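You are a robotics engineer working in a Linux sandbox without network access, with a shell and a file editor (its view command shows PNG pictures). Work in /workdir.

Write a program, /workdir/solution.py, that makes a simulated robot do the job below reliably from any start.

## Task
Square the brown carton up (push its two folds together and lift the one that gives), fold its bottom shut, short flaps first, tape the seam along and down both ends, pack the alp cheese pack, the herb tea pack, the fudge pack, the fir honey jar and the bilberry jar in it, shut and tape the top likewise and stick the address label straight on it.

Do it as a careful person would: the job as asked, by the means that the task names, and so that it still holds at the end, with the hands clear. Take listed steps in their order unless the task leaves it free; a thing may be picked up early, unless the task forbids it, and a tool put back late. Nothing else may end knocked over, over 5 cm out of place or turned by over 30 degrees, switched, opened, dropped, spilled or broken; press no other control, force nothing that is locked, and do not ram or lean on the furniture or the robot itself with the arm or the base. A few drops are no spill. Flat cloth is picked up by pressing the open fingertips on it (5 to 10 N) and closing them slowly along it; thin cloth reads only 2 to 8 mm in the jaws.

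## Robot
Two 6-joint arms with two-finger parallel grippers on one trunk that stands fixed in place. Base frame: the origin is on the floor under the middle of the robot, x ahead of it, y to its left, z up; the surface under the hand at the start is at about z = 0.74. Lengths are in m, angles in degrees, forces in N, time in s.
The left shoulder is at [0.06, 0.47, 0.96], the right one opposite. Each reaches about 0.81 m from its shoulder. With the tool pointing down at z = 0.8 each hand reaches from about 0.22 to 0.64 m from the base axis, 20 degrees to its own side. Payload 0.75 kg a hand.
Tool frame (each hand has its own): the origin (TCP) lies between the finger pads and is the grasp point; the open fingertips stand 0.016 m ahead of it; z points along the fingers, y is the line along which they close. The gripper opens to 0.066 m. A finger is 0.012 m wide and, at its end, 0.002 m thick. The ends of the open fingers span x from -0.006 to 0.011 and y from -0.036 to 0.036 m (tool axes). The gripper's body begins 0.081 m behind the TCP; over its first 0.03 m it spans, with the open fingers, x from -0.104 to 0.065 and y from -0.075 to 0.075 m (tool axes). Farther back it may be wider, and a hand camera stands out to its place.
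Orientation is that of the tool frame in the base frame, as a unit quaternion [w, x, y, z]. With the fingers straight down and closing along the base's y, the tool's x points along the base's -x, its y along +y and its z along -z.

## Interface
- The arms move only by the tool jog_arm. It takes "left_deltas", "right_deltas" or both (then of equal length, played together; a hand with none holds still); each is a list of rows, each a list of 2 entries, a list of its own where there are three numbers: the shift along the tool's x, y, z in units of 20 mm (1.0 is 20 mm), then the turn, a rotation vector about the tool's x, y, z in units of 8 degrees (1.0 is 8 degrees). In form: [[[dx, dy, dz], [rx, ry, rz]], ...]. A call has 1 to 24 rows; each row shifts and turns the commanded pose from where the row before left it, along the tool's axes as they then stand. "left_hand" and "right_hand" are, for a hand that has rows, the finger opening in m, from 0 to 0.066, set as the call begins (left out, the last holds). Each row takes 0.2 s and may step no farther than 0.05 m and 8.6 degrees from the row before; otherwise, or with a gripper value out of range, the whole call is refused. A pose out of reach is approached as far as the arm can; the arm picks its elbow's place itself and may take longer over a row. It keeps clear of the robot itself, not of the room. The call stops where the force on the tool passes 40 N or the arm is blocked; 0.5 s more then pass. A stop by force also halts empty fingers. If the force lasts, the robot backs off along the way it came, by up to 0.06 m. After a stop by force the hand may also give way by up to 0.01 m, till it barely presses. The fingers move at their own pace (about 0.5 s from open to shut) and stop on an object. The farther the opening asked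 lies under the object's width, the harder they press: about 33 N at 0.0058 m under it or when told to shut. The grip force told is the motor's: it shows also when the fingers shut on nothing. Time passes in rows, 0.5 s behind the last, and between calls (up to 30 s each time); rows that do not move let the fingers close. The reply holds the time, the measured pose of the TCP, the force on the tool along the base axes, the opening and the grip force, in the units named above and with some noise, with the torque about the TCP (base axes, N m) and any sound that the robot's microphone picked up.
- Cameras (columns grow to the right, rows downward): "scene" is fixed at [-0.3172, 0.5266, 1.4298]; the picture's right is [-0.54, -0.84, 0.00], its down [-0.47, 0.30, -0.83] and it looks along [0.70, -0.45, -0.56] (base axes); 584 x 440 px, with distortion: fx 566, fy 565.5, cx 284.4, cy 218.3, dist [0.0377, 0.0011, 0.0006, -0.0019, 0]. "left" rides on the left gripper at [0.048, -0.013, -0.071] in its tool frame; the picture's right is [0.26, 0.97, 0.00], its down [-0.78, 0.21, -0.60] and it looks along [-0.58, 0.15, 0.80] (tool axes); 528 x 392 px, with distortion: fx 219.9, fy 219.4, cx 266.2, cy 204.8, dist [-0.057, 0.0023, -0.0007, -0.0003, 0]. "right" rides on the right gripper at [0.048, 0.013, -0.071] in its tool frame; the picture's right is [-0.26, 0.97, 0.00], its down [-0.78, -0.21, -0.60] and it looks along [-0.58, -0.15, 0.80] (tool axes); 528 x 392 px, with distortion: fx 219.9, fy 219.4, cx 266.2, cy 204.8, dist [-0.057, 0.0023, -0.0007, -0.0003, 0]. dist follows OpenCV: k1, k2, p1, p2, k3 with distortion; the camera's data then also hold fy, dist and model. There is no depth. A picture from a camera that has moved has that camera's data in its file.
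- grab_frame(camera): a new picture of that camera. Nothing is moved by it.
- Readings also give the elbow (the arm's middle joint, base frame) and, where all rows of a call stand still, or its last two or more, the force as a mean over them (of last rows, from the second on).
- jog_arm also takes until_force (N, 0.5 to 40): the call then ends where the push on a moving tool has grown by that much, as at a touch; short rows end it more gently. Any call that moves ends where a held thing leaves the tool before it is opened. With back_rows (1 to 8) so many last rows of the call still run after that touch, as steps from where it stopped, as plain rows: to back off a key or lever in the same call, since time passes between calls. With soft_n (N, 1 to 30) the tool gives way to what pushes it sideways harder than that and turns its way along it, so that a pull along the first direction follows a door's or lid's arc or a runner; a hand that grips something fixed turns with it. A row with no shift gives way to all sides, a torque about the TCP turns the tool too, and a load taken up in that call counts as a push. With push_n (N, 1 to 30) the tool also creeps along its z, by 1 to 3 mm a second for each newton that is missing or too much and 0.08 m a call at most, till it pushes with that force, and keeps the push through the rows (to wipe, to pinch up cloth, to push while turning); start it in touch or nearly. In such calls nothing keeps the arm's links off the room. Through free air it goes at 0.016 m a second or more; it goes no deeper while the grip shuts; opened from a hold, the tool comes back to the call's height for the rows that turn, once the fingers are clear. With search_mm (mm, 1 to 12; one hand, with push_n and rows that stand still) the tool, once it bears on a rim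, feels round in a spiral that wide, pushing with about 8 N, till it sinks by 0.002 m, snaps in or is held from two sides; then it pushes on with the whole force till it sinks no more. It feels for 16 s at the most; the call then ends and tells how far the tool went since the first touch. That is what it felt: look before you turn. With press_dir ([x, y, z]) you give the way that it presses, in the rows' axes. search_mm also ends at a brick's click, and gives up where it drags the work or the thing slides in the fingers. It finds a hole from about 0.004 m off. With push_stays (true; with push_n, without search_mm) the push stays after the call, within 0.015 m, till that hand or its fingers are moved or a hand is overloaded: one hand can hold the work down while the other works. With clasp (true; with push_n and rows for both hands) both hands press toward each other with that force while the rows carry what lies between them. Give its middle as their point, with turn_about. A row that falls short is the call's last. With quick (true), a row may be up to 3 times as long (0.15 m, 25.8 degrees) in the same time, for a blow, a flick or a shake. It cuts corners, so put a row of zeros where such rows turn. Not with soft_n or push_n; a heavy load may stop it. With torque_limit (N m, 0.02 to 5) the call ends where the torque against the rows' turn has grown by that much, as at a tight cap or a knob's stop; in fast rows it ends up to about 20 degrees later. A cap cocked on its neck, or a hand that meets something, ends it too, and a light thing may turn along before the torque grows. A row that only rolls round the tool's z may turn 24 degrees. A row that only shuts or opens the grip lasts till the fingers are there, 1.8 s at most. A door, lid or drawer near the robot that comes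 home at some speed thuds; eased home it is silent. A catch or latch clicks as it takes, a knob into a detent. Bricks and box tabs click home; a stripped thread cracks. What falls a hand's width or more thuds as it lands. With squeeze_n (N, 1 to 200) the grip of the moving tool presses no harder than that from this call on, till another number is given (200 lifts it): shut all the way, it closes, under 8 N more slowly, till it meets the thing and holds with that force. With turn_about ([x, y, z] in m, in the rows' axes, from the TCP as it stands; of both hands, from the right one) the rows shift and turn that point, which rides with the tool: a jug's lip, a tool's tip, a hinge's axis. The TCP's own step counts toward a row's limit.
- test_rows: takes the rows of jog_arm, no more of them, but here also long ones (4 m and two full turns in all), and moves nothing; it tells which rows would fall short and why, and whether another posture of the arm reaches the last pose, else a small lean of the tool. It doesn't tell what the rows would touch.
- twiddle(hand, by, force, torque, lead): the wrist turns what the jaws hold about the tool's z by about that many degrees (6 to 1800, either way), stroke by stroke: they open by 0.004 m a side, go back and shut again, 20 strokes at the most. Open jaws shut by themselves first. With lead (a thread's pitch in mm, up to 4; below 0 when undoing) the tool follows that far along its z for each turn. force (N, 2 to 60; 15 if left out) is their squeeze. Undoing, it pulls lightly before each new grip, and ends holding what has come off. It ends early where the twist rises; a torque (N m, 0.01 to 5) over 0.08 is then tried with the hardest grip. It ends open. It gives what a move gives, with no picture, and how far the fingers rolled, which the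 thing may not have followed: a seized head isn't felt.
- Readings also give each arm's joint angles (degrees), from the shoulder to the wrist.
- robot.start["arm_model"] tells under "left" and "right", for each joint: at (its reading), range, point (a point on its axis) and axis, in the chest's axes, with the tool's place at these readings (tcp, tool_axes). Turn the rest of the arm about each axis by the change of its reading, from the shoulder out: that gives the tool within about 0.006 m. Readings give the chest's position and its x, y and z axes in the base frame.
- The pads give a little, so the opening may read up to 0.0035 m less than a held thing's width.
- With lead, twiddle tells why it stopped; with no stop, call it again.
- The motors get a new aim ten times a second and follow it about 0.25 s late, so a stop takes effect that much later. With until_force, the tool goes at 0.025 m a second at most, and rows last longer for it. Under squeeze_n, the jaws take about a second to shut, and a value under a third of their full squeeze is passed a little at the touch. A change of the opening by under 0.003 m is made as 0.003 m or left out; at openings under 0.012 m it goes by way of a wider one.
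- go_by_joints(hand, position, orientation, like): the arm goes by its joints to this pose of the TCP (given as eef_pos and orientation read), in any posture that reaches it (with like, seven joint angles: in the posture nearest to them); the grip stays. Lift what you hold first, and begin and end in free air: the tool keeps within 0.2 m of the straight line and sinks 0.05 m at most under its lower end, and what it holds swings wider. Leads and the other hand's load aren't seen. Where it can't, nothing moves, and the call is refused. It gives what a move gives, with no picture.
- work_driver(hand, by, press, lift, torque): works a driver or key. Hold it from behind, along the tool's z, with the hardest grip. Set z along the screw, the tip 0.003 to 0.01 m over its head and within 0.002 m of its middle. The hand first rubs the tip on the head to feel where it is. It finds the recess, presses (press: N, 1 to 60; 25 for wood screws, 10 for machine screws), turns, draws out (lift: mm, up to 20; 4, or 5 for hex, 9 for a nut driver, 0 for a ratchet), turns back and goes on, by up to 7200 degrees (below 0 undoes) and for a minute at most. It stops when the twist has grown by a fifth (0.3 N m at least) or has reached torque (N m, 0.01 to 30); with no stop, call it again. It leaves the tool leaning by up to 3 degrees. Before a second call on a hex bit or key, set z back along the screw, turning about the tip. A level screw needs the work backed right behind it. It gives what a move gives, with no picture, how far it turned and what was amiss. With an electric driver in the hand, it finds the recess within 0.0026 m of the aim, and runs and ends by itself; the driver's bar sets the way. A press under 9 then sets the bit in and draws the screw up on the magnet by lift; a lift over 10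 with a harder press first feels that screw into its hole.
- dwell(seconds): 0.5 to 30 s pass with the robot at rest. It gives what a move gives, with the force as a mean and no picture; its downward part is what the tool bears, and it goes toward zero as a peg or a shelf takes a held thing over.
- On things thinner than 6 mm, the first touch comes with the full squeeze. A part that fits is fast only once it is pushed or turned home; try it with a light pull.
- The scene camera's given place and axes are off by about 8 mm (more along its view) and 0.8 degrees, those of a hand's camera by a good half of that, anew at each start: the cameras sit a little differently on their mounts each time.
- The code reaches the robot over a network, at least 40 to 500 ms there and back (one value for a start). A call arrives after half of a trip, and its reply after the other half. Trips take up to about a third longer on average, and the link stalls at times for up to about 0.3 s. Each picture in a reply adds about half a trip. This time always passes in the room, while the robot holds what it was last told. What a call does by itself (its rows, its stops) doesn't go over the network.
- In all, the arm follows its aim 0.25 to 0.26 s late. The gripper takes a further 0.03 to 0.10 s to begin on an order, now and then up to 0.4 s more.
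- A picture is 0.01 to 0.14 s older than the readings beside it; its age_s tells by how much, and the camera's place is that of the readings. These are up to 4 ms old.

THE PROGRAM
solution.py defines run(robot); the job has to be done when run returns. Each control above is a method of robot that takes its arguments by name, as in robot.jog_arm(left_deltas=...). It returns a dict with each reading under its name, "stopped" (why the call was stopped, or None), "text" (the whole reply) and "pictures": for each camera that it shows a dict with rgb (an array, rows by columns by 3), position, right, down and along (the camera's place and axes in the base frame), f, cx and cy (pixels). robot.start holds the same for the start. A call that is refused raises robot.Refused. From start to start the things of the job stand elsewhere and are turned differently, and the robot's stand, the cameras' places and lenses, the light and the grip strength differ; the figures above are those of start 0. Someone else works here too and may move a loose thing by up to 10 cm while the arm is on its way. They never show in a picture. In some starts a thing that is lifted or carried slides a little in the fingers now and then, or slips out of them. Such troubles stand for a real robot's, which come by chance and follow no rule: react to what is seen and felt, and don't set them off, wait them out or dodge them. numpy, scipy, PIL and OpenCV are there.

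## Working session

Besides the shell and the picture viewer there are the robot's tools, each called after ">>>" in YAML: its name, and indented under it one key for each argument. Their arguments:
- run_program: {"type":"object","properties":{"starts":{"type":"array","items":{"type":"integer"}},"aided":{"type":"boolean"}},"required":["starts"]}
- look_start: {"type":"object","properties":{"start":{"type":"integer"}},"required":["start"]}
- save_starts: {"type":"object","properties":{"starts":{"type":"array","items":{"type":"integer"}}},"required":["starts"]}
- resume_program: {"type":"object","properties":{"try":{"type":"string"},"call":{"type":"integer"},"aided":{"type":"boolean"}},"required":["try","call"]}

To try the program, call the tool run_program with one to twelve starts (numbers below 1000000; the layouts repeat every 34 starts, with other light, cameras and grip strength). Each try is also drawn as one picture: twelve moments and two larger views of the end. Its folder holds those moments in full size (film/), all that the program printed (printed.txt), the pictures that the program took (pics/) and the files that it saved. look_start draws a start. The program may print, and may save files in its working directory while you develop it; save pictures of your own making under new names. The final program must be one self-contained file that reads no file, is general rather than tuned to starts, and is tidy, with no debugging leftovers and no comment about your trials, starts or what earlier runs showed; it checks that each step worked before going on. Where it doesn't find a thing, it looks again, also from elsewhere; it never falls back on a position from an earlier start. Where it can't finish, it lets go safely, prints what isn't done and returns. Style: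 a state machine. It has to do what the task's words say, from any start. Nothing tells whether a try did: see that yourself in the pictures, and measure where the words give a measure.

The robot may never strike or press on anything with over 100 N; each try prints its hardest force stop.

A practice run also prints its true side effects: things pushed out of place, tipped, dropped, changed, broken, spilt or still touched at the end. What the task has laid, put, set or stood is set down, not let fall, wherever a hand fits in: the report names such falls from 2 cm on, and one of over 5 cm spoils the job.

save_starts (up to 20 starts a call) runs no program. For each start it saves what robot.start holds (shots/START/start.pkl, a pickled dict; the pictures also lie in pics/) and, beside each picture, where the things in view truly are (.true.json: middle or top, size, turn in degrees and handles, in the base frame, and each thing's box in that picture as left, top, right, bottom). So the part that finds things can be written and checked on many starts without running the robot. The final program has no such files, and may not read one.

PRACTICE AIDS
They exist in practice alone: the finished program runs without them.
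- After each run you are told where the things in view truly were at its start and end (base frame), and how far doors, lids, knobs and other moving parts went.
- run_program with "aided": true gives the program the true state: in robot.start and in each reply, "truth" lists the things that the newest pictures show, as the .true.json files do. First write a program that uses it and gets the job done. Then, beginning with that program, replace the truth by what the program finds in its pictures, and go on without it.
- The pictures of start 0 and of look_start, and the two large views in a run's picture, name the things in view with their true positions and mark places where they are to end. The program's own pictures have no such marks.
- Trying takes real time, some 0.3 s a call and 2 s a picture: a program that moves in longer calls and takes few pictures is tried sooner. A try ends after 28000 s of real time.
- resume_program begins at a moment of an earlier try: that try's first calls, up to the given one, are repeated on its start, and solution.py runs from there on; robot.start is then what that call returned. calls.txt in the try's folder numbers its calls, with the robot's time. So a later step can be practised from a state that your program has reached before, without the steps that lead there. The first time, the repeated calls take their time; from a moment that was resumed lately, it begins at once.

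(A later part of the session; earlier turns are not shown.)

```bash
cd /workdir && cat src/p7_pack.py
```

```text
# ---------------------------------------------------------------- turning over and packing

CLASP = 13
TURNING = vec(0.37, -0.03, 0.97)
FLOOR = -HINGES[0] + BOARD / 2
# Where the goods go: along and across the seam, their turn, and tilts of the hand that are easy there.
# They stand staggered, which leaves room for the fingers.
SLOTS = {"alp cheese pack": (-0.068, -0.026, 0, (-30, -18, 18, 30)), "herb tea pack": (0.07, -0.031, 90, (-24, -12, 0, 12)),
         "fudge pack": (0.008, 0.037, 90, (-18, -6, 6)), "fir honey jar": (-0.062, 0.044, 0, (-30, -18, 18)),
         "bilberry jar": (0.07, 0.05, 0, (-30, -12, 12))}
TILTS = range(-36, 37, 6)
SPLAYED = -46               # where the top flaps rest once they are bent outward
PACKING = Carton(on_table(*TOP_PLACE) @ pose(SITTING * Z), upper=np.full(4, float(SPLAYED)))


def clasping(frame, arm, pitch, height, back, swing, roll):
    """The open hand with one of the carton's upright corners between its fingertips."""
    slant = (52 if arm.name == "left" else 45) + swing
    outward, across = heading(-slant), heading(90 - slant)
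    point = vec(END, -SIDE, height) + (back - OPEN / 2 * sin(2 * slant)) * outward + OPEN / 2 * cos(2 * slant) * across
    axes = spin(across, pitch) @ axes_from(-outward, -across) @ spin(Z, roll)
    return frame @ pose(axes=spin(Z, 90 + 90 * arm.mirror)) @ at_tip(point, axes)


def diagonal(frame):
    """The direction from the corner that the right hand clasps to that of the left."""
    return frame[:3, :3] @ unit(vec(END, -SIDE, 0))


def gripping(thing, turn, tilt, lean=0):
    """The hand across a thing, in that thing's frame. It tilts along the thing and leans across it."""
    return pose((thing.high[2] - 0.011) * Z, spin(Z, turn) @ spin(Y, tilt) @ spin(X, lean) @ DOWN) @ pose(-0.009 * Z)


def taking(thing, place, *grip):
    """The hand over a thing at a place on the table, and round it."""
    return [shifted(on_table(*place) @ gripping(thing, *grip), up * Z) for up in (0.06, 0)]


def turns_of(thing):
    """The turns that leave a thing's outline as it is."""
    return (0, 180) if len(thing.yaws) > 1 else range(0, 360, 15)


class Pack(Shut):
    """The steps from the taped bottom to the filled carton."""

    turned = None           # the carton as it is to stand once it is turned over
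    packed = 0              # how many of the goods are in it
    taken = None            # the thing in the left hand
    slant = 0, 0            # how the hand tilts and leans over it

    def lead_clasped(self, legs, height):
        """Clasps two corners of the carton, leads it along some legs and lets go.

        Each leg is a list of the carton's frames, each with the share of its full slope that a hand has there.
        """
        body, stages = self.body, [stage for leg in legs for stage in leg]

        def hand(arm, stage, pitch, *option, back=0.0):
            return clasping(stage[0], arm, pitch * stage[1], height, back, *option)

        def ranking(arm):
            return self.ranked(arm, lambda *option: [hand(arm, stages[0], *option, back=0.05)]
                               + [hand(arm, stage, *option) for stage in stages] + [hand(arm, stages[-1], *option, back=0.05)],
                               itertools.product((35, 22, 48), (0, -8, 8), ROLLS),
                               self.blocks(carton=False), lambda pitch, swing, _: abs(pitch - 35) / 50 + abs(swing) / 20, gap=OPEN)

        def hands(leg, back=0.0):
            return {arm: [hand(arm, stage, *option, back=back) for stage in leg] for arm, option in chosen.items()}

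        def squeeze(stage, force):
            return {arm: arm.mirror * force * diagonal(stage[0]) for arm in self.arms}

        chosen = self.choose_pair(*map(ranking, self.arms), (OPEN, OPEN), lambda left, right: abs(left[0] - right[0]) / 50)
        starts = {arm: way[0] for arm, way in hands(stages[:1], 0.02).items()}
        self.approach(starts, dict.fromkeys(starts, OPEN), {arm: -0.04 * start[:3, 2] for arm, start in starts.items()},
                      self.confirm_carton)
        body.move(hands(stages[:1]), rows=8, rest=2, push=squeeze(stages[0], CLASP))
        for leg in legs:
            slack = sum((arm.where - arm.target)[:3, 3] @ unit(arm.push) for arm in self.arms)
            say('slack', round(slack, 4), true_box())
            if slack > 0.014:
                raise Trouble("the carton is not between the hands")
            body.move(hands(leg), step=0.015, turn=5, push=squeeze(leg[-1], CLASP))
        body.move(hands(stages[-1:], 0.005), rows=6, push=squeeze(stages[-1], 0))
        body.move(hands(stages[-1:], 0.05), step=0.015)

    def slide(self, goal):
        """Slides the standing carton to another frame."""
        start = self.carton.frame
        frames = between(shifted(start, 0.004 * Z), shifted(goal, 0.004 * Z), np.linspace(0, 1, 5))
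        self.lead_clasped([[(start, -1)] + [(frame, -1) for frame in frames] + [(shifted(goal, -0.003 * Z), -1)]], 0.015)
        self.carton.frame = goal
        self.inspect(0.02, (1, 6, 1, 6))

    def draw(self, goal):
        """Draws the standing carton to another frame by one of its upright flaps."""
        start = self.carton.frame
        turned = pose(start[:3, 3] + 0.3 * (goal - start)[:3, 3], goal[:3, :3])
        self.carry_carton([start, *between(shifted(start, 0.002 * Z), shifted(turned, 0.002 * Z), np.linspace(0, 1, 6)), goal, goal])
        self.carton.frame = goal

    def bring_back(self):
        """After a mishap, brings the carton back if it has been pushed far, and names the state to go on with."""
        if self.attempt < 2:
            self.inspect(0.03, 8)
            start, goal = self.carton.frame, self.work_place()
            if np.linalg.norm((start - goal)[:2, 3]) > 0.045 or abs(turn_between(start, goal)[2]) > 25:
                (self.draw if abs(self.carton.upper[1]) < 8 else self.slide)(goal)
        return self.task

    def place_for_taping(self):
        """Slides the carton back to its place, should it have got out of the tape gun's reach, or too close to something."""
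        self.inspect(0.02, (1, 6, 1, 6), SHUT)
        frames = self.carton.frame, self.work_place()
        now, there = self.taping_costs(frames) + self.standing_costs(frames) + crowding(footprints(frames), gun_room(self.gun))
        say('place costs', round(now, 2), round(there, 2))
        if now > max(0.7, there + 0.3) and self.attempt < 3:
            self.slide(frames[1])

    def tidy_gun(self):
        """Brings the tape gun back to where it belongs if it lies too far off, and first makes room for it."""
        for _ in range(3):
            off = np.linalg.inv(self.gun_home.block.frame) @ self.gun.block.frame
            say('gun off', off[:2, 3], azimuth(off[:3, 0]))
            if np.linalg.norm(off[:2, 3]) < 0.04 and abs(azimuth(off[:3, 0])) < 26:
                return
            self.find_gun()
            start = self.carton.frame
            shifts = vec(*itertools.product(np.arange(-2, 7) / 100, np.arange(0, 13) / 100, [0]))
            frames = [shifted(start, shift) for shift in shifts]
            outlines, costs = footprints(frames), self.standing_costs(frames) + [effort(shift) for shift in shifts]
            gun, costs = min(((gun, costs + cost + crowding(outlines, gun_room(gun))) for gun, cost in self.homes()),
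                             key=lambda home: home[1].min())
            if shifts[costs.argmin()].any():
                self.slide(frames[costs.argmin()])
            self.shift_gun(gun.place)
        raise Trouble("the tape gun does not stay where it is put")

    def turning_place(self):
        """A point on the table round which the carton can turn without meeting anything."""
        points = vec(*itertools.product(np.arange(35, 45) / 100, np.arange(-10, 9) / 100, [TABLE + 0.005]))
        clear = np.min([block.distance(points) for block in self.blocks(carton=False)], 0) - np.hypot(END, SIDE)
        return points[np.argmin(np.linalg.norm(points[:, :2] - (0.37, -0.02), axis=1) + 3 * np.maximum(0.025 - clear, 0)
                                + 9 * np.maximum(self.edge + 0.08 - points[:, 0], 0)), :2]

    def turn_over(self):
        """Lifts the carton by two opposite corners and turns it about the line between them."""
        self.inspect(0.02, 2)
        start, end = self.carton.frame, vec(*self.turning_place(), TABLE + SITTING)
        middle, yaw = TURNING + (end - TURNING) * (0.6, 0.6, 0), 90 - azimuth(diagonal(start))
        rising = [(pose(start[:3, 3] + (middle - start[:3, 3]) * (k * k, k * k, k), spin(Z, yaw * k * k) @ start[:3, :3]), k / 2 - 1)
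                  for k in np.linspace(0, 1, 5)]
        turning = [(pose(middle, spin(Y, angle) @ rising[-1][0][:3, :3]), -cos(angle) / 2) for angle in range(15, 181, 15)]
        axes = turning[-1][0][:3, :3]
        sinking = [(pose(end + (middle - end) * (k * k, k * k, k) - 0.002 * Z, axes), 1 - k / 2) for k in (0.7, 0.4, 0.1, 0)]
        self.turned = Carton(pose(end, axes @ spin(X, 180)), lower=np.full(4, 90.0))
        self.lead_clasped([rising[:2], rising[2:], turning, sinking], -0.02)
        self.carton = self.turned
        self.inspect(0.02)
        self.upright, self.turned = True, None

    def find_turned(self):
        """After a mishap, finds out which way up the carton stands, and names the state to go on with."""
        centre = self.carton.frame[:2, 3]
        guesses = [("turn_over", Carton(on_table(*centre, yaw) @ pose(STANDING * Z), upper=np.full(4, 90.0))) for yaw in (90, 150)]
        guesses += [("align", self.turned)] if self.turned else []
        state, self.carton = self.likeliest(guesses)
        self.upright = state == "align"
        return state

    def align(self):
        """Brings the open carton to where it is to be packed and taped."""
        for _ in range(3):
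            self.inspect(0.02)
            start, goal = self.carton.frame, self.work_place()
            if np.linalg.norm((start - goal)[:2, 3]) < 0.012 and abs(turn_between(start, goal)[2]) < 5:
                return
            self.draw(goal)
        raise Trouble("the carton does not stay where it is put")

    def splay(self):
        """Bends the top flaps outward, out of the hand's way."""
        if self.attempt:
            self.measure_flaps(0, 1, 2, 3)
        for first, flaps in (1, {self.left: 3, self.right: 1}), (0, {self.left: 0, self.right: 2}):
            angles = self.carton.upper[first::2]
            if max(angles) > -30:
                stages = [(angle, 0.068) for angle in np.linspace(max(angles) + 4, -88, 10)]
                self.push_flaps({arm: (flap, stages) for arm, flap in flaps.items()}, 1, 10)
                self.carton.upper[first::2] = SPLAYED
        self.measure_flaps(0, 1, 2, 3)
        if max(self.carton.upper) > -30:
            raise Trouble("a flap still stands in the way")

    def slot(self, thing, turn=0, skew=0):
        """The frame in which a thing is let go in the carton. It may be skewed, to stand on one edge."""
        along, across, yaw, _ = SLOTS[thing.name]
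        rest = pose((along, across, FLOOR + 0.02 + thing.high[1] * abs(sin(skew))), spin(Z, yaw + turn) @ spin(X, skew))
        return self.carton.frame @ rest @ pose(-0.02 * Z)

    def ways_in(self, thing, *slant):
        """The ranked ways to put a thing into its slot. The flaps give way, so they count as splayed farther."""
        def way(turn, skew):
            return [shifted(self.slot(thing, turn, skew) @ gripping(thing, 0, *slant), up * Z) for up in (0.125, 0.05, 0.004)]

        blocks = replace(self.carton, upper=self.carton.upper - 15).panel_blocks[:8]
        blocks += [Block.spanning(other.low, other.high, self.slot(other)) for other in self.goods[:self.packed]]
        return self.ranked(self.left, way, itertools.product(turns_of(thing), (0, -6, 6, -12, 12)), blocks,
                           lambda _, skew: abs(skew) / 30, gap=2 * thing.high[1] + 0.008, touching=self.taken is thing)

    def taking_cost(self, thing, place):
        """How hard it will be to take a thing from a place, once the open carton stands ready."""
        blocks = self.blocks(thing, carton=False) + [Block(block.frame, block.half + 0.008) for block in PACKING.blocks]
        ways = [taking(thing, place, turn, tilt) for turn in turns_of(thing) for tilt in SLOTS[thing.name][3]]
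        return self.rate(self.left, ways, blocks, gap=OPEN, touching=self.taken is thing)[0].min()

    def take(self, thing, slants, dislike):
        """Takes up a thing with the left hand, at the easiest of some slants."""
        body, left = self.body, self.left
        carton = replace(self.carton, upper=self.carton.upper - 15).blocks if self.carton else []
        grip = self.choose(left, lambda *grip: taking(thing, thing.place, *grip),
                           [(turn, *slant) for turn in turns_of(thing) for slant in slants], self.blocks(thing, carton=False) + carton,
                           lambda _, *slant: dislike(*slant), gap=OPEN, touching=False)
        say(thing.name, grip)
        above, goal = taking(thing, thing.place, *grip)
        self.approach({left: goal}, {left: OPEN}, {left: 0.06 * Z}, lambda: self.confirm_thing(thing), 0.012)
        body.grip(left, 0, squeeze_n=thing.squeeze)
        body.stay(left, rows=3)
        self.slant = grip[1:]
        self.hold_thing(thing)
        self.check_grip()
        body.move({left: shifted(above, 0.02 * Z)}, step=0.012)

    def put_aside(self):
        """Sets the thing in the left hand down on the table, at the nearest free place from which it is easy to take."""
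        body, left, thing = self.body, self.left, self.taken
        blocks = self.blocks()
        points = [vec(x, y, TABLE + 0.005) for x in np.arange(max(self.edge + 0.07, 0.28), 0.56, 0.025)
                  for y in np.arange(0.22, 0.53, 0.025)]
        clear = {tuple(point[:2]): room(point, blocks) for point in points}
        points = sorted(clear, key=lambda point: np.linalg.norm(point - left.tip[:2]) + 8 * max(0.11 - clear[point], 0))
        places = [(*point, yaw) for point in points[:40] if clear[point] > 0.06 for yaw in range(0, 360, 30)]
        place = self.choose(left, lambda *place: taking(thing, place, 0, *self.slant), places, blocks,
                            lambda *place: 4 * self.taking_cost(thing, place) + points.index(place[:2]) / 60,
                            gap=OPEN, touching=True)
        above, goal = taking(thing, place, 0, *self.slant)
        say('aside', thing.name, np.round(place, 2), self.taking_cost(thing, place))
        self.approach({left: shifted(goal, 0.003 * Z)}, {}, {left: 0.06 * Z}, self.check_grip, 0.008)
        self.check_grip()
        body.grip(left, OPEN, squeeze_n=200)
        thing.place = vec(*place)
        self.loose.append(thing)
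        self.hold_thing(None)
        body.move({left: above})

    def shift_thing(self, thing):
        self.take(thing, list(itertools.product(range(-42, 43, 6), (0, -8, 8, -16, 16))),
                  lambda tilt, lean: abs(tilt) / 60 + abs(lean) / 20)
        self.put_aside()

    def gather(self):
        """While the table is still flat, moves the goods that would be hard to take once the open carton stands there."""
        if self.taken:
            self.put_aside()
        for thing in self.goods:
            if self.taking_cost(thing, thing.place) > 1.3 and self.attempt < 3:
                self.find_thing(thing, arm=self.left)
                self.shift_thing(thing)

    def pick(self):
        """Takes up the next of the goods at a tilt that also suits its slot. Failing that, it is moved to a better place."""
        thing = self.goods[self.packed]
        if self.taken:
            return
        self.find_thing(thing, arm=self.left)
        costs = {}
        for tilt in TILTS:
            with suppress(Trouble):
                costs[tilt, 0] = self.ways_in(thing, tilt)[0][0]
        try:
            self.take(thing, costs, lambda tilt, _: costs[tilt, 0] + abs(tilt) / 100)
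        except NoWay:
            self.shift_thing(thing)
            raise

    def hold_thing(self, thing):
        """Notes that the left hand holds a thing, or nothing any more."""
        self.taken = thing
        if thing is None:
            return self.left.hold()
        held, reach = np.linalg.inv(gripping(thing, 0, *self.slant)), thing.high[0] - thing.high[1]
        self.left.hold(held, vec(*[(x, 0, thing.high[2] / 2, 0.031) for x in (-reach, 0, reach)]), 1.5, 40)
        self.loose.remove(thing)

    def holds_thing(self):
        return abs(self.body.opening(self.left) - 2 * self.taken.high[1] + 0.001) < 0.005

    def check_grip(self):
        if not self.holds_thing():
            raise Trouble(f"the {self.taken.name} is not in the hand")

    def lose_thing(self):
        """Notes that the thing has slipped out of the hand: into the carton, or else to be sought below it."""
        self.taken.place[:2] = self.left.tip[:2]
        if self.upright and np.all(np.abs(within(self.carton.frame, self.left.tip)[:2]) < (END - 0.015, SIDE - 0.015)):
            self.packed += 1
        else:
            self.loose.append(self.taken)
        self.hold_thing(None)

    def put(self):
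        """Sets the thing in the left hand down in its slot."""
        body, left, thing = self.body, self.left, self.taken
        if thing is None:
            return self.after_packing()
        self.check_grip()
        self.inspect(flaps=3)
        self.travel({self.right: RESTING})
        goal = shifted(self.slot(thing, *self.ways_in(thing, *self.slant)[0][1]) @ gripping(thing, 0, *self.slant), 0.004 * Z)
        self.approach({left: shifted(goal, 0.062 * Z)}, {}, {left: 0.06 * Z}, self.confirm_carton)
        self.check_grip()
        body.trim(left)
        idle = body.force(left)[2]
        body.move({left: goal}, step=0.008, rest=2)
        say('lag', ((left.where - left.target)[:3, 3] * 1000).round(), body.force(left))
        if 1000 * (left.where - left.target)[2, 3] + body.force(left)[2] - idle > 17:
            raise Trouble(f"the {thing.name} does not go down into its slot")
        self.check_grip()
        body.grip(left, 2 * thing.high[1] + 0.008, squeeze_n=200)
        self.hold_thing(None)
        self.packed += 1
        body.move({left: [shifted(goal, 0.11 * Z), left.drawn_in(shifted(goal, 0.15 * Z))]}, step=0.015)
        say('put', thing.name, true_thing(self, thing))
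        return self.after_packing()

    def after_packing(self):
        return "pick" if self.packed < len(self.goods) else "fold_short_flaps"
```

```bash
cd /workdir && cat src/p3_things.py && cat src/p4_cell.py
```

```text
# ---------------------------------------------------------------- the things

HALF_LENGTH, HALF_WIDTH, FLAP, BOARD = 0.12175, 0.08675, 0.086, 0.0035
HINGES = vec(0.052, 0.056, 0.052, 0.056)        # from the middle of the walls: end, side, end, side
END, SIDE, TOP = HALF_LENGTH + BOARD / 2, HALF_WIDTH + BOARD / 2, HINGES[1] + BOARD     # the outside, once it is shut


def panels(starts, ends, upper, lower):
    """The outer faces of four walls, anticlockwise round z, then of their upper and their lower flaps."""
    along = ends - starts
    outward = np.cross(unit(along), Z)
    faces = [(starts + BOARD / 2 * outward - HINGES[:, None] * Z, along, 2 * HINGES[:, None] * Z)]
    for up, angles in (Z, upper[:, None]), (-Z, lower[:, None]):
        normal = cos(angles) * outward + sin(angles) * up
        faces.append((starts + 0.003 * unit(along) + HINGES[:, None] * up + BOARD / 2 * normal,
                      along - 0.006 * unit(along), FLAP * (cos(angles) * up - sin(angles) * outward)))
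    return np.concatenate([np.stack(face, 1) for face in faces])


@dataclass
class Carton:
    """The opened carton. Its frame lies in the middle of the walls, with x along the seam and z out of one end.

    The flaps at that end, folded in by the angles in upper, are those at +x, +y, -x and -y.
    """
    frame: np.ndarray
    shear: float = 90.0
    upper: np.ndarray = field(default_factory=lambda: np.zeros(4))
    lower: np.ndarray = field(default_factory=lambda: np.zeros(4))

    @property
    def corners(self):
        return vec((1,), (1,), (-1,), (-1,)) * HALF_LENGTH * X + vec((-1,), (1,), (1,), (-1,)) * HALF_WIDTH * heading(self.shear)

    @property
    def shape(self):
        return placed(self.frame, panels(self.corners, np.roll(self.corners, -1, 0), self.upper, self.lower))

    @property
    def rims(self):
        """Points along the free edges of the upper flaps."""
        return np.concatenate(vec((1, 0, 1), (1, 0.5, 1), (1, 1, 1)) @ self.shape[4:8])

    @property
    def blocks(self):
        half = vec(HALF_LENGTH + HALF_WIDTH * abs(cos(self.shear)), HALF_WIDTH, HINGES[1]) + BOARD / 2
        return [Block(self.frame, half)] + self.panel_blocks[4:]

    @property
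    def panel_blocks(self):
        return [Block(pose(corner + (a + b) / 2, axes_from(np.cross(a, b), b)),
                      vec(np.linalg.norm(a), np.linalg.norm(b), BOARD) / 2) for corner, a, b in self.shape]

    def outward(self, flap):
        return self.frame[:3, :3] @ heading(90 * flap)

    def normal(self, flap, angle):
        """Straight out of the outer face of one of the upper flaps, when that is folded by an angle."""
        return cos(angle) * self.outward(flap) + sin(angle) * self.frame[:3, 2]

    def on_flap(self, flap, angle, radius, along=0.0, off=0.0):
        """A point over a flap's middle plane: radius from its crease, along the crease (x or y) and off the plane."""
        hinge = heading(90 * flap) * (HALF_LENGTH, HALF_WIDTH, 0) + HINGES[flap] * Z + along * (X if flap % 2 else Y)
        return carry(self.frame, hinge) + radius * self.normal(flap, angle + 90) + off * self.normal(flap, angle)

    def sought(self, views):
        """The carton shifted and turned to where its outline best shows in some views."""
        patch = vec(*itertools.product(*[np.arange(-2, 3) * 0.016] * 2, [0]))
        best, most = self, -np.inf
        for x, y, turn in itertools.product((-0.08, 0, 0.08), (-0.08, 0, 0.08), range(-40, 41, 8)):
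            frame = pose(self.frame[:3, 3] + (x, y, 0), spin(Z, turn) @ self.frame[:3, :3])
            scores = outline_score(views, "card", replace(self, frame=frame).shape, patch)
            if scores.max() > most:
                best, most = replace(self, frame=shifted(frame, patch[scores.argmax()])), scores.max()
        return best

    def flap_angle(self, views, flap, angles):
        """Of some angles, the one at which an upper flap shows best. In doubt it stays where it is thought to be."""
        def score(angle):
            shape = replace(self, upper=np.where(np.arange(4) == flap, angle, self.upper)).shape
            return sum(face_score(view, shape, 4 + flap) for view in views) - 0.25 * min(abs(angle - self.upper[flap]), 16)

        return max(angles, key=score)

    def found(self, views, hiders, shift, turn, shear, flaps):
        """The carton as it shows in some views, given how far each of its measures may be off, and the fit."""
        def model(values):
            rise = self.frame[2, 1] * HALF_WIDTH * (sin(self.shear + values[3]) - sin(self.shear))
            frame = pose(self.frame[:3, 3] + (*values[:2], rise), spin(Z, values[2]) @ self.frame[:3, :3])
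            return Carton(frame, self.shear + values[3], self.upper + values[4:], self.lower)

        spread = np.maximum(np.r_[shift, shift, turn, shear, np.zeros(4) + flaps], 1e-4)
        result = fit(views, lambda values: model(values).shape, "card", np.zeros(8), spread,
                     max(2 * shift, 0.02), 0.008, hiders, creases=True)
        return model(result.values), result


# The carton's axes when it lies with its bottom toward the robot.
LYING = np.column_stack([-Y, Z, -X])
FOLD = 0.205                # from the middle of the flat carton to either fold
FLAT = placed(pose(axes=LYING), panels(
    vec((0.035, 0.0022, 0), (0.205, 0.0123, 0), (-0.035, 0.0118, 0), (-0.205, 0.0018, 0)),
    vec((0.205, 0.0082, 0), (-0.035, 0.0123, 0), (-0.205, 0.0058, 0), (0.035, 0.0018, 0)), np.zeros(4), np.zeros(4)))


def lying(place, shear):
    return on_table(*place) @ pose((BOARD / 2 + HALF_WIDTH * sin(shear)) * Z, LYING)


def flat_of(carton):
    """Where the lying carton would be if it were folded flat."""
    middle = carry(carton.frame, (FOLD - 0.12 - HALF_WIDTH * cos(carton.shear)) * X)
    return vec(*middle[:2], azimuth(-carton.frame[:3, 2]))


def calibrate(views, cameras, guess):
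    """Finds the flat carton, and with it the errors of the arms' readings and of the cameras' places."""
    def share(camera, values):
        first = 3 + 12 * cameras.index(camera)
        return values[first:first + 6], values[first + 6:first + 12]

    spread = [0.03, 0.03, 5]
    for camera in cameras:
        spread += [3] * 6 + [0.003] * 3 + [0.4] * 3 if camera.arm else [1e-3] * 6 + [0.006] * 3 + [0.6] * 3
    result = fit(views, lambda values: placed(on_table(*values[:3]), FLAT), "card",
                 np.r_[guess, np.zeros(12 * len(cameras))], spread, reach=0.06,
                 place=lambda view, values: view.frame(*share(view.camera, values)))
    for camera in cameras:
        offsets, camera.correction = share(camera, result.values)
        if camera.arm:
            camera.arm.offsets = offsets
    return result



@dataclass(eq=False)
class Thing:
    """Something that stands on the table: how it looks, how big it is and where it was last seen."""
    name: str
    colour: str
    face: np.ndarray        # the level part of it that has this colour
    shape: np.ndarray
    low: np.ndarray         # two corners of a cuboid round it
    high: np.ndarray
    yaws: range
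    outline: str = "anything"
    parts: tuple = ()       # smaller cuboids that fit it better
    squeeze: float = 15.0   # how hard it may be gripped
    place: np.ndarray = None

    @property
    def frame(self):
        return on_table(*self.place)

    @property
    def block(self):
        return Block.spanning(self.low, self.high, self.frame)

    @property
    def blocks(self):
        return [Block.spanning(low, high, self.frame) for low, high in self.parts] or [self.block]

    def moved(self, move):
        """The thing after a shift, and a turn about its middle."""
        swing = spin(Z, self.place[2]) - spin(Z, self.place[2] + move[2])
        return replace(self, place=self.place + move + swing @ (self.low + self.high) / 2)

    def find(self, views, region, hiders=(), least=0.55):
        """Looks for the thing over some cells of the grid and keeps its place. Tells whether it showed well enough."""
        best = least
        for outline in dict.fromkeys((self.outline, self.colour)):
            cells = region
            for _ in range(3):
                *guess, score = spot(views, self.colour, outline, self.face, self.yaws, 0.015, cells)
                if score < 0.15:
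                    break
                result = fit(views, lambda values: placed(on_table(*values), self.shape), self.outline, guess,
                             (0.015, 0.015, 15 if len(self.yaws) > 1 else 1e-3), 0.012, 0.005, hiders, creases=True)
                if result.support + score / 2 > best:
                    best, self.place = result.support + score / 2, result.values
                if best > 1.02:
                    return True
                cells = cells & ~near(vec(*guess), 0.04)
        return best > least


def pack(name, colour, length, width, height):
    low, high = vec(-length / 2, -width / 2, 0), vec(length / 2, width / 2, height)
    return Thing(name, colour, plate(low, high), cuboid(low, high), low, high, range(-90, 90, 10), squeeze=5.5)


def jar(name, colour):
    return Thing(name, colour, disc(0, 0, 0.049, 0.025), cylinder(0.0255, 0.004, 0.049),
                 vec(-0.026, -0.026, 0), vec(0.026, 0.026, 0.049), range(1))


def goods():
    return [pack("alp cheese pack", "yellow", 0.085, 0.052, 0.042), pack("herb tea pack", "green", 0.09, 0.05, 0.045),
            pack("fudge pack", "red", 0.08, 0.048, 0.032), jar("fir honey jar", "yellow"), jar("bilberry jar", "white")]


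# The tape gun's frame has its origin on the side plate at the nose, z along the roller and x from the handle to the nose.
ROLL, ROLLER, ROLLER_RADIUS = vec(-0.112, 0.061, 0), vec(-0.006, 0.001, 0.029), 0.012
GUN = np.concatenate([
    cuboid((-0.294, 0.0235, 0.012), (-0.165, 0.0445, 0.046)),
    placed(pose(ROLL), cylinder(0.0545, 0.004, 0.054)), placed(pose(ROLL), disc(0, 0, 0.004, 0.0545)),
    placed(pose(ROLLER), cylinder(ROLLER_RADIUS, -0.026, 0.027)), disc(*ROLLER[:2], 0.002, ROLLER_RADIUS),
    [((-0.06, 0.075, 0.005), (0.043, -0.08, 0), (0, 0, 0.048)),                 # the tape on its way to the roller
     ((-0.186, 0.075, 0.002), (0.106, 0, 0), (0, -0.058, 0)),                   # the side plate
     ((-0.003, 0.01, 0.002), (-0.077, 0.065, 0), (-0.1, 0, 0)),
     ((-0.186, 0.017, 0.002), (0.18, -0.02, 0), (0, 0.013, 0))]])
GUN_PARTS = (((-0.296, 0.022, 0), (-0.165, 0.047, 0.047)), ((-0.167, 0.01, 0), (-0.057, 0.095, 0.058)),
             ((-0.146, 0.005, 0), (-0.078, 0.116, 0.058)), ((-0.08, -0.015, 0), (0.015, 0.045, 0.058)))


def tape_gun():
    face = np.concatenate([plate((-0.294, 0.023), (-0.165, 0.045, 0.05)), disc(*ROLL[:2], 0.05, 0.048)])
    return Thing("tape gun", "red", face, GUN, vec(-0.296, -0.015, 0), vec(0.015, 0.117, 0.058), range(-60, 61, 4),
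                 parts=GUN_PARTS)


# The label's frame has x along the label, from its free end toward the feeder's back.
FEEDER = 0.075
LABEL = plate((-0.057, -0.038), (0.057, 0.038, 0))


def address_label():
    face = placed(pose(FEEDER * Z), LABEL)
    return Thing("address label", "white", face, face, vec(-0.035, -0.062, 0), vec(0.087, 0.062, FEEDER),
                 range(-60, 61, 6), "white")


def near(point, radius):
    """The cells of the grid round a point."""
    return np.linalg.norm(GRID[..., :2] - point[:2], axis=-1) < radius


def table_edge(views):
    """How far ahead the table begins."""
    table = plan_view(views, "table", TABLE)[:, np.abs(GRID[0, :, 1]) < 0.55] > 0.5
    return np.percentile(GRID[np.argmax(table[:, table.any(0)], 0), 0, 0], 25)


def leaflet_block(views, beyond):
    """The room that the leaflet takes up at the back of the table, found from the largest patch of white there."""
    white = np.uint8((plan_view(views, "white", TABLE + 0.005) > 0.5) & (GRID[..., 0] > beyond) & (np.abs(GRID[..., 1]) < 0.45))
    patches = cv2.connectedComponents(white)[1]
    largest = np.bincount(patches[white > 0], minlength=1).argmax()
    cells = GRID[cv2.morphologyEx(white * (patches == largest), cv2.MORPH_OPEN, np.ones((1, 17))) > 0]
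    foot = cells[:, 0].min() if len(cells) else GRID[-1, 0, 0]
    return Block.spanning((0, -0.36, -0.1), (0.2, 0.36, 0.31), pose((foot - 0.01, 0, TABLE), spin(Y, 22)))


# ---------------------------------------------------------------- the workplace

# Joint angles from which either hand's camera looks over its half of the table.
SURVEY = vec((90, 14, 128, -104, 63, -80), (81, -3, 118, -69, 50, -117), (73, 2, 128, -50, 52, 11),
             (70, 0, 114, -16, 56, 21), (15, 0, 106, 6, 97, 0), (11, 2, 107, -22, 80, -89),
             (25, 38, 62, 15, 105, -79), (38, 29, 54, 31, 87, 115), (14, 25, 84, 57, 78, 101),
             (8, 25, 107, 83, 65, 94), (0, 19, 83, 33, 86, 72))
UNSEEN = [Block.spanning((-1, -1, 0), (1, 1, 0.85)), Block.spanning((0.57, -0.35, 0), (1, 0.35, 0.95)),
          Block.spanning((0.63, -0.35, 0), (1, 0.35, 1.07))]
RESTING = vec(15, -15, 110, 0, 85, 15)


class Cell:
    """The robot and what it knows about the things on its table."""

    def __init__(self, robot):
        self.robot = robot
        self.body = Body(robot)
        self.left, self.right = self.arms = self.body.arms
        self.cameras = {name: Camera(name, arm) for name, arm in
                        (("left", self.left), ("right", self.right), ("scene", None))}
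        self.fields = {arm: View(self.cameras[arm.name], robot.start["pictures"][arm.name], [arm], [OPEN]) for arm in self.arms}
        self.goods, self.gun, self.label = goods(), tape_gun(), address_label()
        self.loose = []             # the things that stand on the table
        self.fixed = UNSEEN
        self.edge = self.flat = self.carton = None
        self.attempt = 0            # how often the step in hand has failed
        self.held = None            # the tape gun's frame in that of the right hand, while that holds it

    def blocks(self, *but, carton=True):
        """What the arms have to keep clear of."""
        things = [block for thing in self.loose if thing not in but for block in thing.blocks]
        if carton and self.carton:
            things += self.carton.blocks
        elif carton and self.flat is not None:
            things.append(Block.spanning((-0.142, -0.205, 0), (0.142, 0.205, 0.013), on_table(*self.flat)))
        return self.fixed + things

    def hiders(self, sought=None):
        """What may stand between a camera and a thing, or else the carton."""
        shapes = [placed(thing.frame, cuboid(thing.low, thing.high) if thing is self.label else thing.shape)
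                  for thing in self.loose if thing is not sought]
        if self.held is not None and sought is not self.gun:
            shapes.append(placed(self.right.where @ self.held, GUN))
        if sought and self.carton:
            shapes.append(self.carton.shape)
        return np.concatenate(shapes) if shapes else ()

    def travel(self, goals, gaps=None):
        self.body.travel(goals, self.blocks(), gaps)

    def snap(self, *names):
        gaps = [self.body.opening(arm) for arm in self.arms]
        return [View(self.cameras[name], self.robot.grab_frame(camera=name)["pictures"][name], self.arms, gaps)
                for name in names]

    def rate(self, arm, ways, blocks, gap=None, touching=True, other=None):
        """For ways (lists of tool poses): a cost that grows as reach or room run short, and their joint angles."""
        ways = np.asarray(ways)
        q, margins = arm.joints(ways.reshape(-1, 4, 4))
        q, margins = q.reshape(len(ways), -1, 6), margins.reshape(len(ways), -1).min(1)
        swing = np.abs(np.diff(q, axis=1, prepend=q[:, :1])).max((1, 2))
        fine = (margins > 0) & (swing < 60)
        room = np.full(len(ways), -1.0)
        if fine.any():
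            room[fine] = arm.clearance(q[fine].reshape(-1, 6), blocks, other, gap, touching).reshape(fine.sum(), -1).min(1)
        costs = np.maximum(1 - margins / 12, 0) ** 2 + 2 * np.maximum(1 - room / 0.016, 0) ** 2
        for posture in arm.shunned:
            costs += 2 * np.maximum(1 - np.linalg.norm((q - posture) * JOINT_LEVER, axis=-1).min(1) / 0.08, 0)
        return np.where(fine & (room > -0.004), costs, np.inf), q

    def ranked(self, arm, way, options, blocks, dislike=lambda *option: 0, **conditions):
        """The options for which the arm can follow way(*option), the easiest first: cost, option, joint angles."""
        options = list(options)
        rated = zip(*self.rate(arm, [way(*option) for option in options], blocks, **conditions), options) if options else []
        ways = [(cost + dislike(*option) + 0.3 * np.linalg.norm((q[0] - arm.aim) * JOINT_LEVER), option, q)
                for cost, q, option in rated if np.isfinite(cost)]
        ways = sorted((entry for entry in ways if np.isfinite(entry[0])), key=lambda entry: entry[0])
        if not ways:
            raise NoWay(f"the {arm.name} arm has no way to get there")
        return ways

    def choose(self, *arguments, **conditions):
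        return self.ranked(*arguments, **conditions)[0][1]

    def choose_pair(self, lefts, rights, gaps, dislike=lambda left, right: 0):
        """Of the ranked options of both arms, the easiest two with which they keep clear of each other."""
        pairs = sorted(((a[0] + b[0] + dislike(a[1], b[1]), a, b) for a in lefts[:150] for b in rights[:300]),
                       key=lambda pair: pair[0])
        best, least = None, np.inf
        for cost, left, right in pairs[:4000]:
            if cost > least:
                break
            apart = self.left.apart(left[2], self.right.balls(right[2], gaps[1]), gaps[0]).min()
            cost += 3 * max(1 - apart / 0.03, 0) ** 2
            if apart > 0.005 and cost < least:
                best, least = {self.left: left[1], self.right: right[1]}, cost
        if not best:
            raise Trouble("the hands would be in each other's way")
        say(best.values(), round(least, 2))
        return best

    def vantage(self, arm, point, distance, azimuths, elevations=(40, 50, 60), other=None, sights=()):
        """A tool pose from which the hand's camera sees a point, and as many further sights as it can."""
        field = self.fields[arm]

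        def way(toward, elevation, roll, farther, nod):
            ray = -cos(elevation) * heading(toward) - sin(elevation) * Z
            sight = axes_from(vec(-nod, -0.26 * nod * arm.mirror, 0.97), Y)
            axes = axes_from(ray, heading(toward + 90)) @ spin(Z, roll) @ sight.T
            return [pose(point - distance * farther * ray - axes @ field.mount[:3, 3], axes)]

        def dislike(*option):
            shown = field.shows(within(way(*option)[0] @ field.mount, np.vstack([point, *sights])))
            return option[3] / 2 + 4 * np.mean(~shown)

        options = itertools.product(azimuths, elevations, range(0, 360, 45), (1, 1.2), (0.25, 0.42) if len(sights) else (0.25,))
        return way(*self.choose(arm, way, options, self.blocks(), dislike, gap=OPEN, touching=False, other=other))[0]

    def look(self, point, distance, azimuths, **options):
        """Pictures of a point from the scene camera and from the hands given, each from one of its azimuths."""
        goals, other = {}, None
        for arm in self.arms:
            if arm not in azimuths:
                other = arm.balls(arm.aim)
        for arm, choices in azimuths.items():
            goals[arm] = self.vantage(arm, point, distance, choices, other=other, **options)
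            other = arm.balls(arm.joints(goals[arm])[0], OPEN)
        self.travel(goals, {arm: OPEN for arm in goals})
        return self.snap(*(arm.name for arm in goals), "scene")

    def look_round(self, point, distance=0.33, **options):
        """Pictures of a point from either side. After trouble they are taken from elsewhere."""
        sides = vec(*((60, 80, 100, 120, 140), (110, 125, 140), (50, 65, 80, 95), (70, 90, 110, 130))[self.attempt])
        return self.look(point, distance + 0.012 * self.attempt,
                         {arm: -arm.mirror * sides for arm in self.arms if not len(arm.load)}, **options)

    def free_cells(self, thing, blocks, margin):
        """Where on the table a thing may be. The tape gun's place is that of its nose, which may lie close to anything."""
        free = GRID[..., 0] > self.edge
        for block in blocks * (thing is not self.gun):
            free &= block.distance(GRID + (TABLE + 0.007) * Z) > margin
        return free

    def survey(self):
        """Looks over the whole table, learns the errors of arms and cameras, and finds everything."""
        views = []
        for k, q in enumerate(SURVEY + (0, 1, -1, 2)[self.attempt] * vec(4, 0, 0, 0, 0, 20)):
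            self.travel({arm: q for arm in self.arms}, {arm: OPEN for arm in self.arms})
            views += self.snap("left", "right", *["scene"] * (k % 3 == 1))
        for camera in self.cameras.values():
            balance(camera, views)
        *guess, score = spot(views, "card", "card", FLAT, range(-50, 51, 5), 0.03)
        result = calibrate(views, list(self.cameras.values()), guess)
        if score < 0.3 or result.support < 0.4:
            raise Trouble("the flat carton was not found")
        for arm in self.arms:
            arm.aim = arm.read + arm.offsets
        self.flat, self.edge = result.values[:3], table_edge(views)
        leaflet = leaflet_block(views, self.flat[0] + 0.1)
        self.loose = []
        for thing in self.goods[::-1] + [self.gun, self.label]:
            free = self.free_cells(thing, [leaflet] + self.blocks()[len(self.fixed):], 0.012)
            side = np.sign(GRID[..., 1] - self.flat[1]) == (-1 if thing is self.gun or thing is self.label else 1)
            if not (thing.find(views, free & side) or thing.find(views, free)):
                raise Trouble(f"the {thing.name} was not found")
            self.loose.append(thing)
        self.fixed = [leaflet]

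    def find_lying(self):
        """Finds the carton as it lies on one of its walls, flat or opened by any angle."""
        centre = self.carton.frame[:3, 3] if self.carton else on_table(*self.flat)[:3, 3]
        views, best = self.look_round(centre, 0.36), 0.5
        for shear in ([self.carton.shear] if self.carton else []) + [0, 6, 20, 45, 70]:
            if shear:
                guess = Carton(lying((*centre[:2], self.flat[2]), shear), shear).sought(views)
                carton, result = guess.found(views, self.hiders(), 0.015, 6, 8, 1)
                carton, result = carton.found(views, self.hiders(), 0.008, 3, 4, 1)
                carton, flat = carton if carton.shear > 8 else None, flat_of(carton)
            else:
                *guess, _ = spot(views, "card", "card", FLAT, self.flat[2] + np.arange(-40, 41, 5), 0.03, near(centre, 0.25))
                result = fit(views, lambda values: placed(on_table(*values), FLAT), "card", guess, (0.02, 0.02, 5), 0.025,
                             hiders=self.hiders())
                carton, flat = None, result.values
                say('flat', flat, round(result.support, 2))
            if result.support > best:
                best, self.carton, self.flat = result.support, carton, flat
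            if best > 0.75:
                break
        if best == 0.5:
            raise Trouble("the carton was not found")

    def find_carton(self, views, shift=0.015, turn=6, shear=3, flaps=3, uppers=()):
        """Brings what is known of the opened carton up to date, given how far it may be off and how its flaps may stand."""
        guesses = [replace(self.carton, upper=upper) for upper in uppers] or [self.carton]
        fits = [guess.found(views, self.hiders(), shift, turn, shear, flaps) for guess in guesses]
        for wide in True, False:
            carton, result = max(fits, key=lambda pair: pair[1].support)
            if result.support < 0.75:
                fits.append((self.carton.sought(views) if wide else carton).found(views, self.hiders(), 0.015, 6, shear, flaps))
        carton, result = max(fits, key=lambda pair: pair[1].support)
        if result.support < 0.52:
            raise Trouble("the carton does not show where it should be")
        self.carton = carton

    def likeliest(self, guesses):
        """Of some named guesses at how the carton stands, the one that a fresh look bears out best."""
        views = self.look_round(vec(*self.carton.frame[:2, 3], TABLE + 0.1), 0.4)
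        fits = [(name, *guess.sought(views).found(views, self.hiders(), 0.015, 6, 8, 5)) for name, guess in guesses]
        name, carton, result = max(fits, key=lambda entry: entry[2].support)
        if result.support < 0.55:
            raise Trouble("the carton does not stand or lie in a way that can be worked with")
        return name, carton

    def inspect(self, shift=0.012, flaps=6, uppers=()):
        """Looks at the standing carton from both sides."""
        views = self.look_round(self.carton.frame[:3, 3] + 0.04 * Z, sights=self.carton.rims)
        self.find_carton(views, shift, 400 * shift, 4, flaps, uppers)
        return views

    def measure_flaps(self, *flaps):
        """Looks at the standing carton and seeks some of its flaps, which may have come to rest at any angle."""
        views = self.inspect(0.02, (5, 8, 5, 8))
        for flap in flaps:
            self.carton.upper[flap] = self.carton.flap_angle(views, flap, np.arange(-64, 75 if flap % 2 else 110, 3))
        say('flaps', self.carton.upper)
        self.find_carton(views, 0.005, 2, 2, (0, 8, 0, 8))

    def confirm(self, name, shape, colour, thing=None):
        """Checks, from where the hands are, that a thing still is where it was seen."""
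        result = fit(self.snap("left", "right", "scene"), lambda values: placed(pose((*values, 0)), shape), colour,
                     (0, 0), (0.003, 0.003), 0.012, hiders=self.hiders(thing))
        say('confirm', name, result.values, round(result.support, 2), result.marks)
        if result.marks > 20 and result.support < 0.3 - 0.08 * self.attempt:
            raise Trouble(f"the {name} has been moved")

    def find_thing(self, thing, distance=0.22, arm=None):
        """Takes a close look at a thing, and wider ones if it doesn't show plainly where it was."""
        arm = arm or (self.left if thing.place[1] > 0 else self.right)
        free = self.free_cells(thing, self.blocks(thing, carton=False) + (self.carton.blocks[:1] if self.carton else []), 0)

        def look(farther, sides, **options):
            centre = thing.block.frame[:3, 3]
            return self.look(centre, distance * farther, {arm: azimuth(arm.shoulder - centre) + vec(*sides)}, **options)

        def shows(views, radius, least):
            return thing.find(views, free & near(thing.place, radius), self.hiders(thing), least)

        def shows_closely():
            return shows(look(1, (-40, 0, 40), elevations=(65, 80))[:1], 0.02, 0.95)

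        if shows_closely():
            return
        views, last = [], thing.place
        for radius, farther, least in (0.14, 1.5, 0.8), (0.3 + 0.1 * self.attempt, 1.7, 0.55):
            views += look(farther, (-40, 0, 40), elevations=(65, 80))
            with suppress(NoWay):
                views += look(farther, (-100, 100))[:1]
            if shows(views, radius, least):
                if np.linalg.norm((thing.place - last)[:2]) > 0.02:
                    shows_closely()
                return
        raise Trouble(f"the {thing.name} was not found")

    def confirm_carton(self):
        self.confirm("carton", self.carton.shape if self.carton else placed(on_table(*self.flat), FLAT), "card")

    def confirm_thing(self, thing):
        self.confirm(thing.name, placed(thing.frame, thing.shape), thing.outline, thing)

    def approach(self, goals, gaps, backs, check=None, step=0.015):
        """Travels to points short of the goals by the given shifts, makes a last check, then goes straight in."""
        def short_of(arm):
            poses = [shifted(goals[arm], share * backs[arm]) for share in (1, 0.75, 0.5)]
            return next((hand for hand in poses if arm.joints(hand)[1] > -2), poses[0])

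        self.travel({arm: short_of(arm) for arm in goals}, gaps)
        if check:
            check()
        self.body.trim(*goals, tolerance=0.003)
        self.body.move({arm: [shifted(goal, short * unit(backs[arm])) for short in (0.012, 0.006, 0.002, 0)]
                        for arm, goal in goals.items()}, step=step)
```

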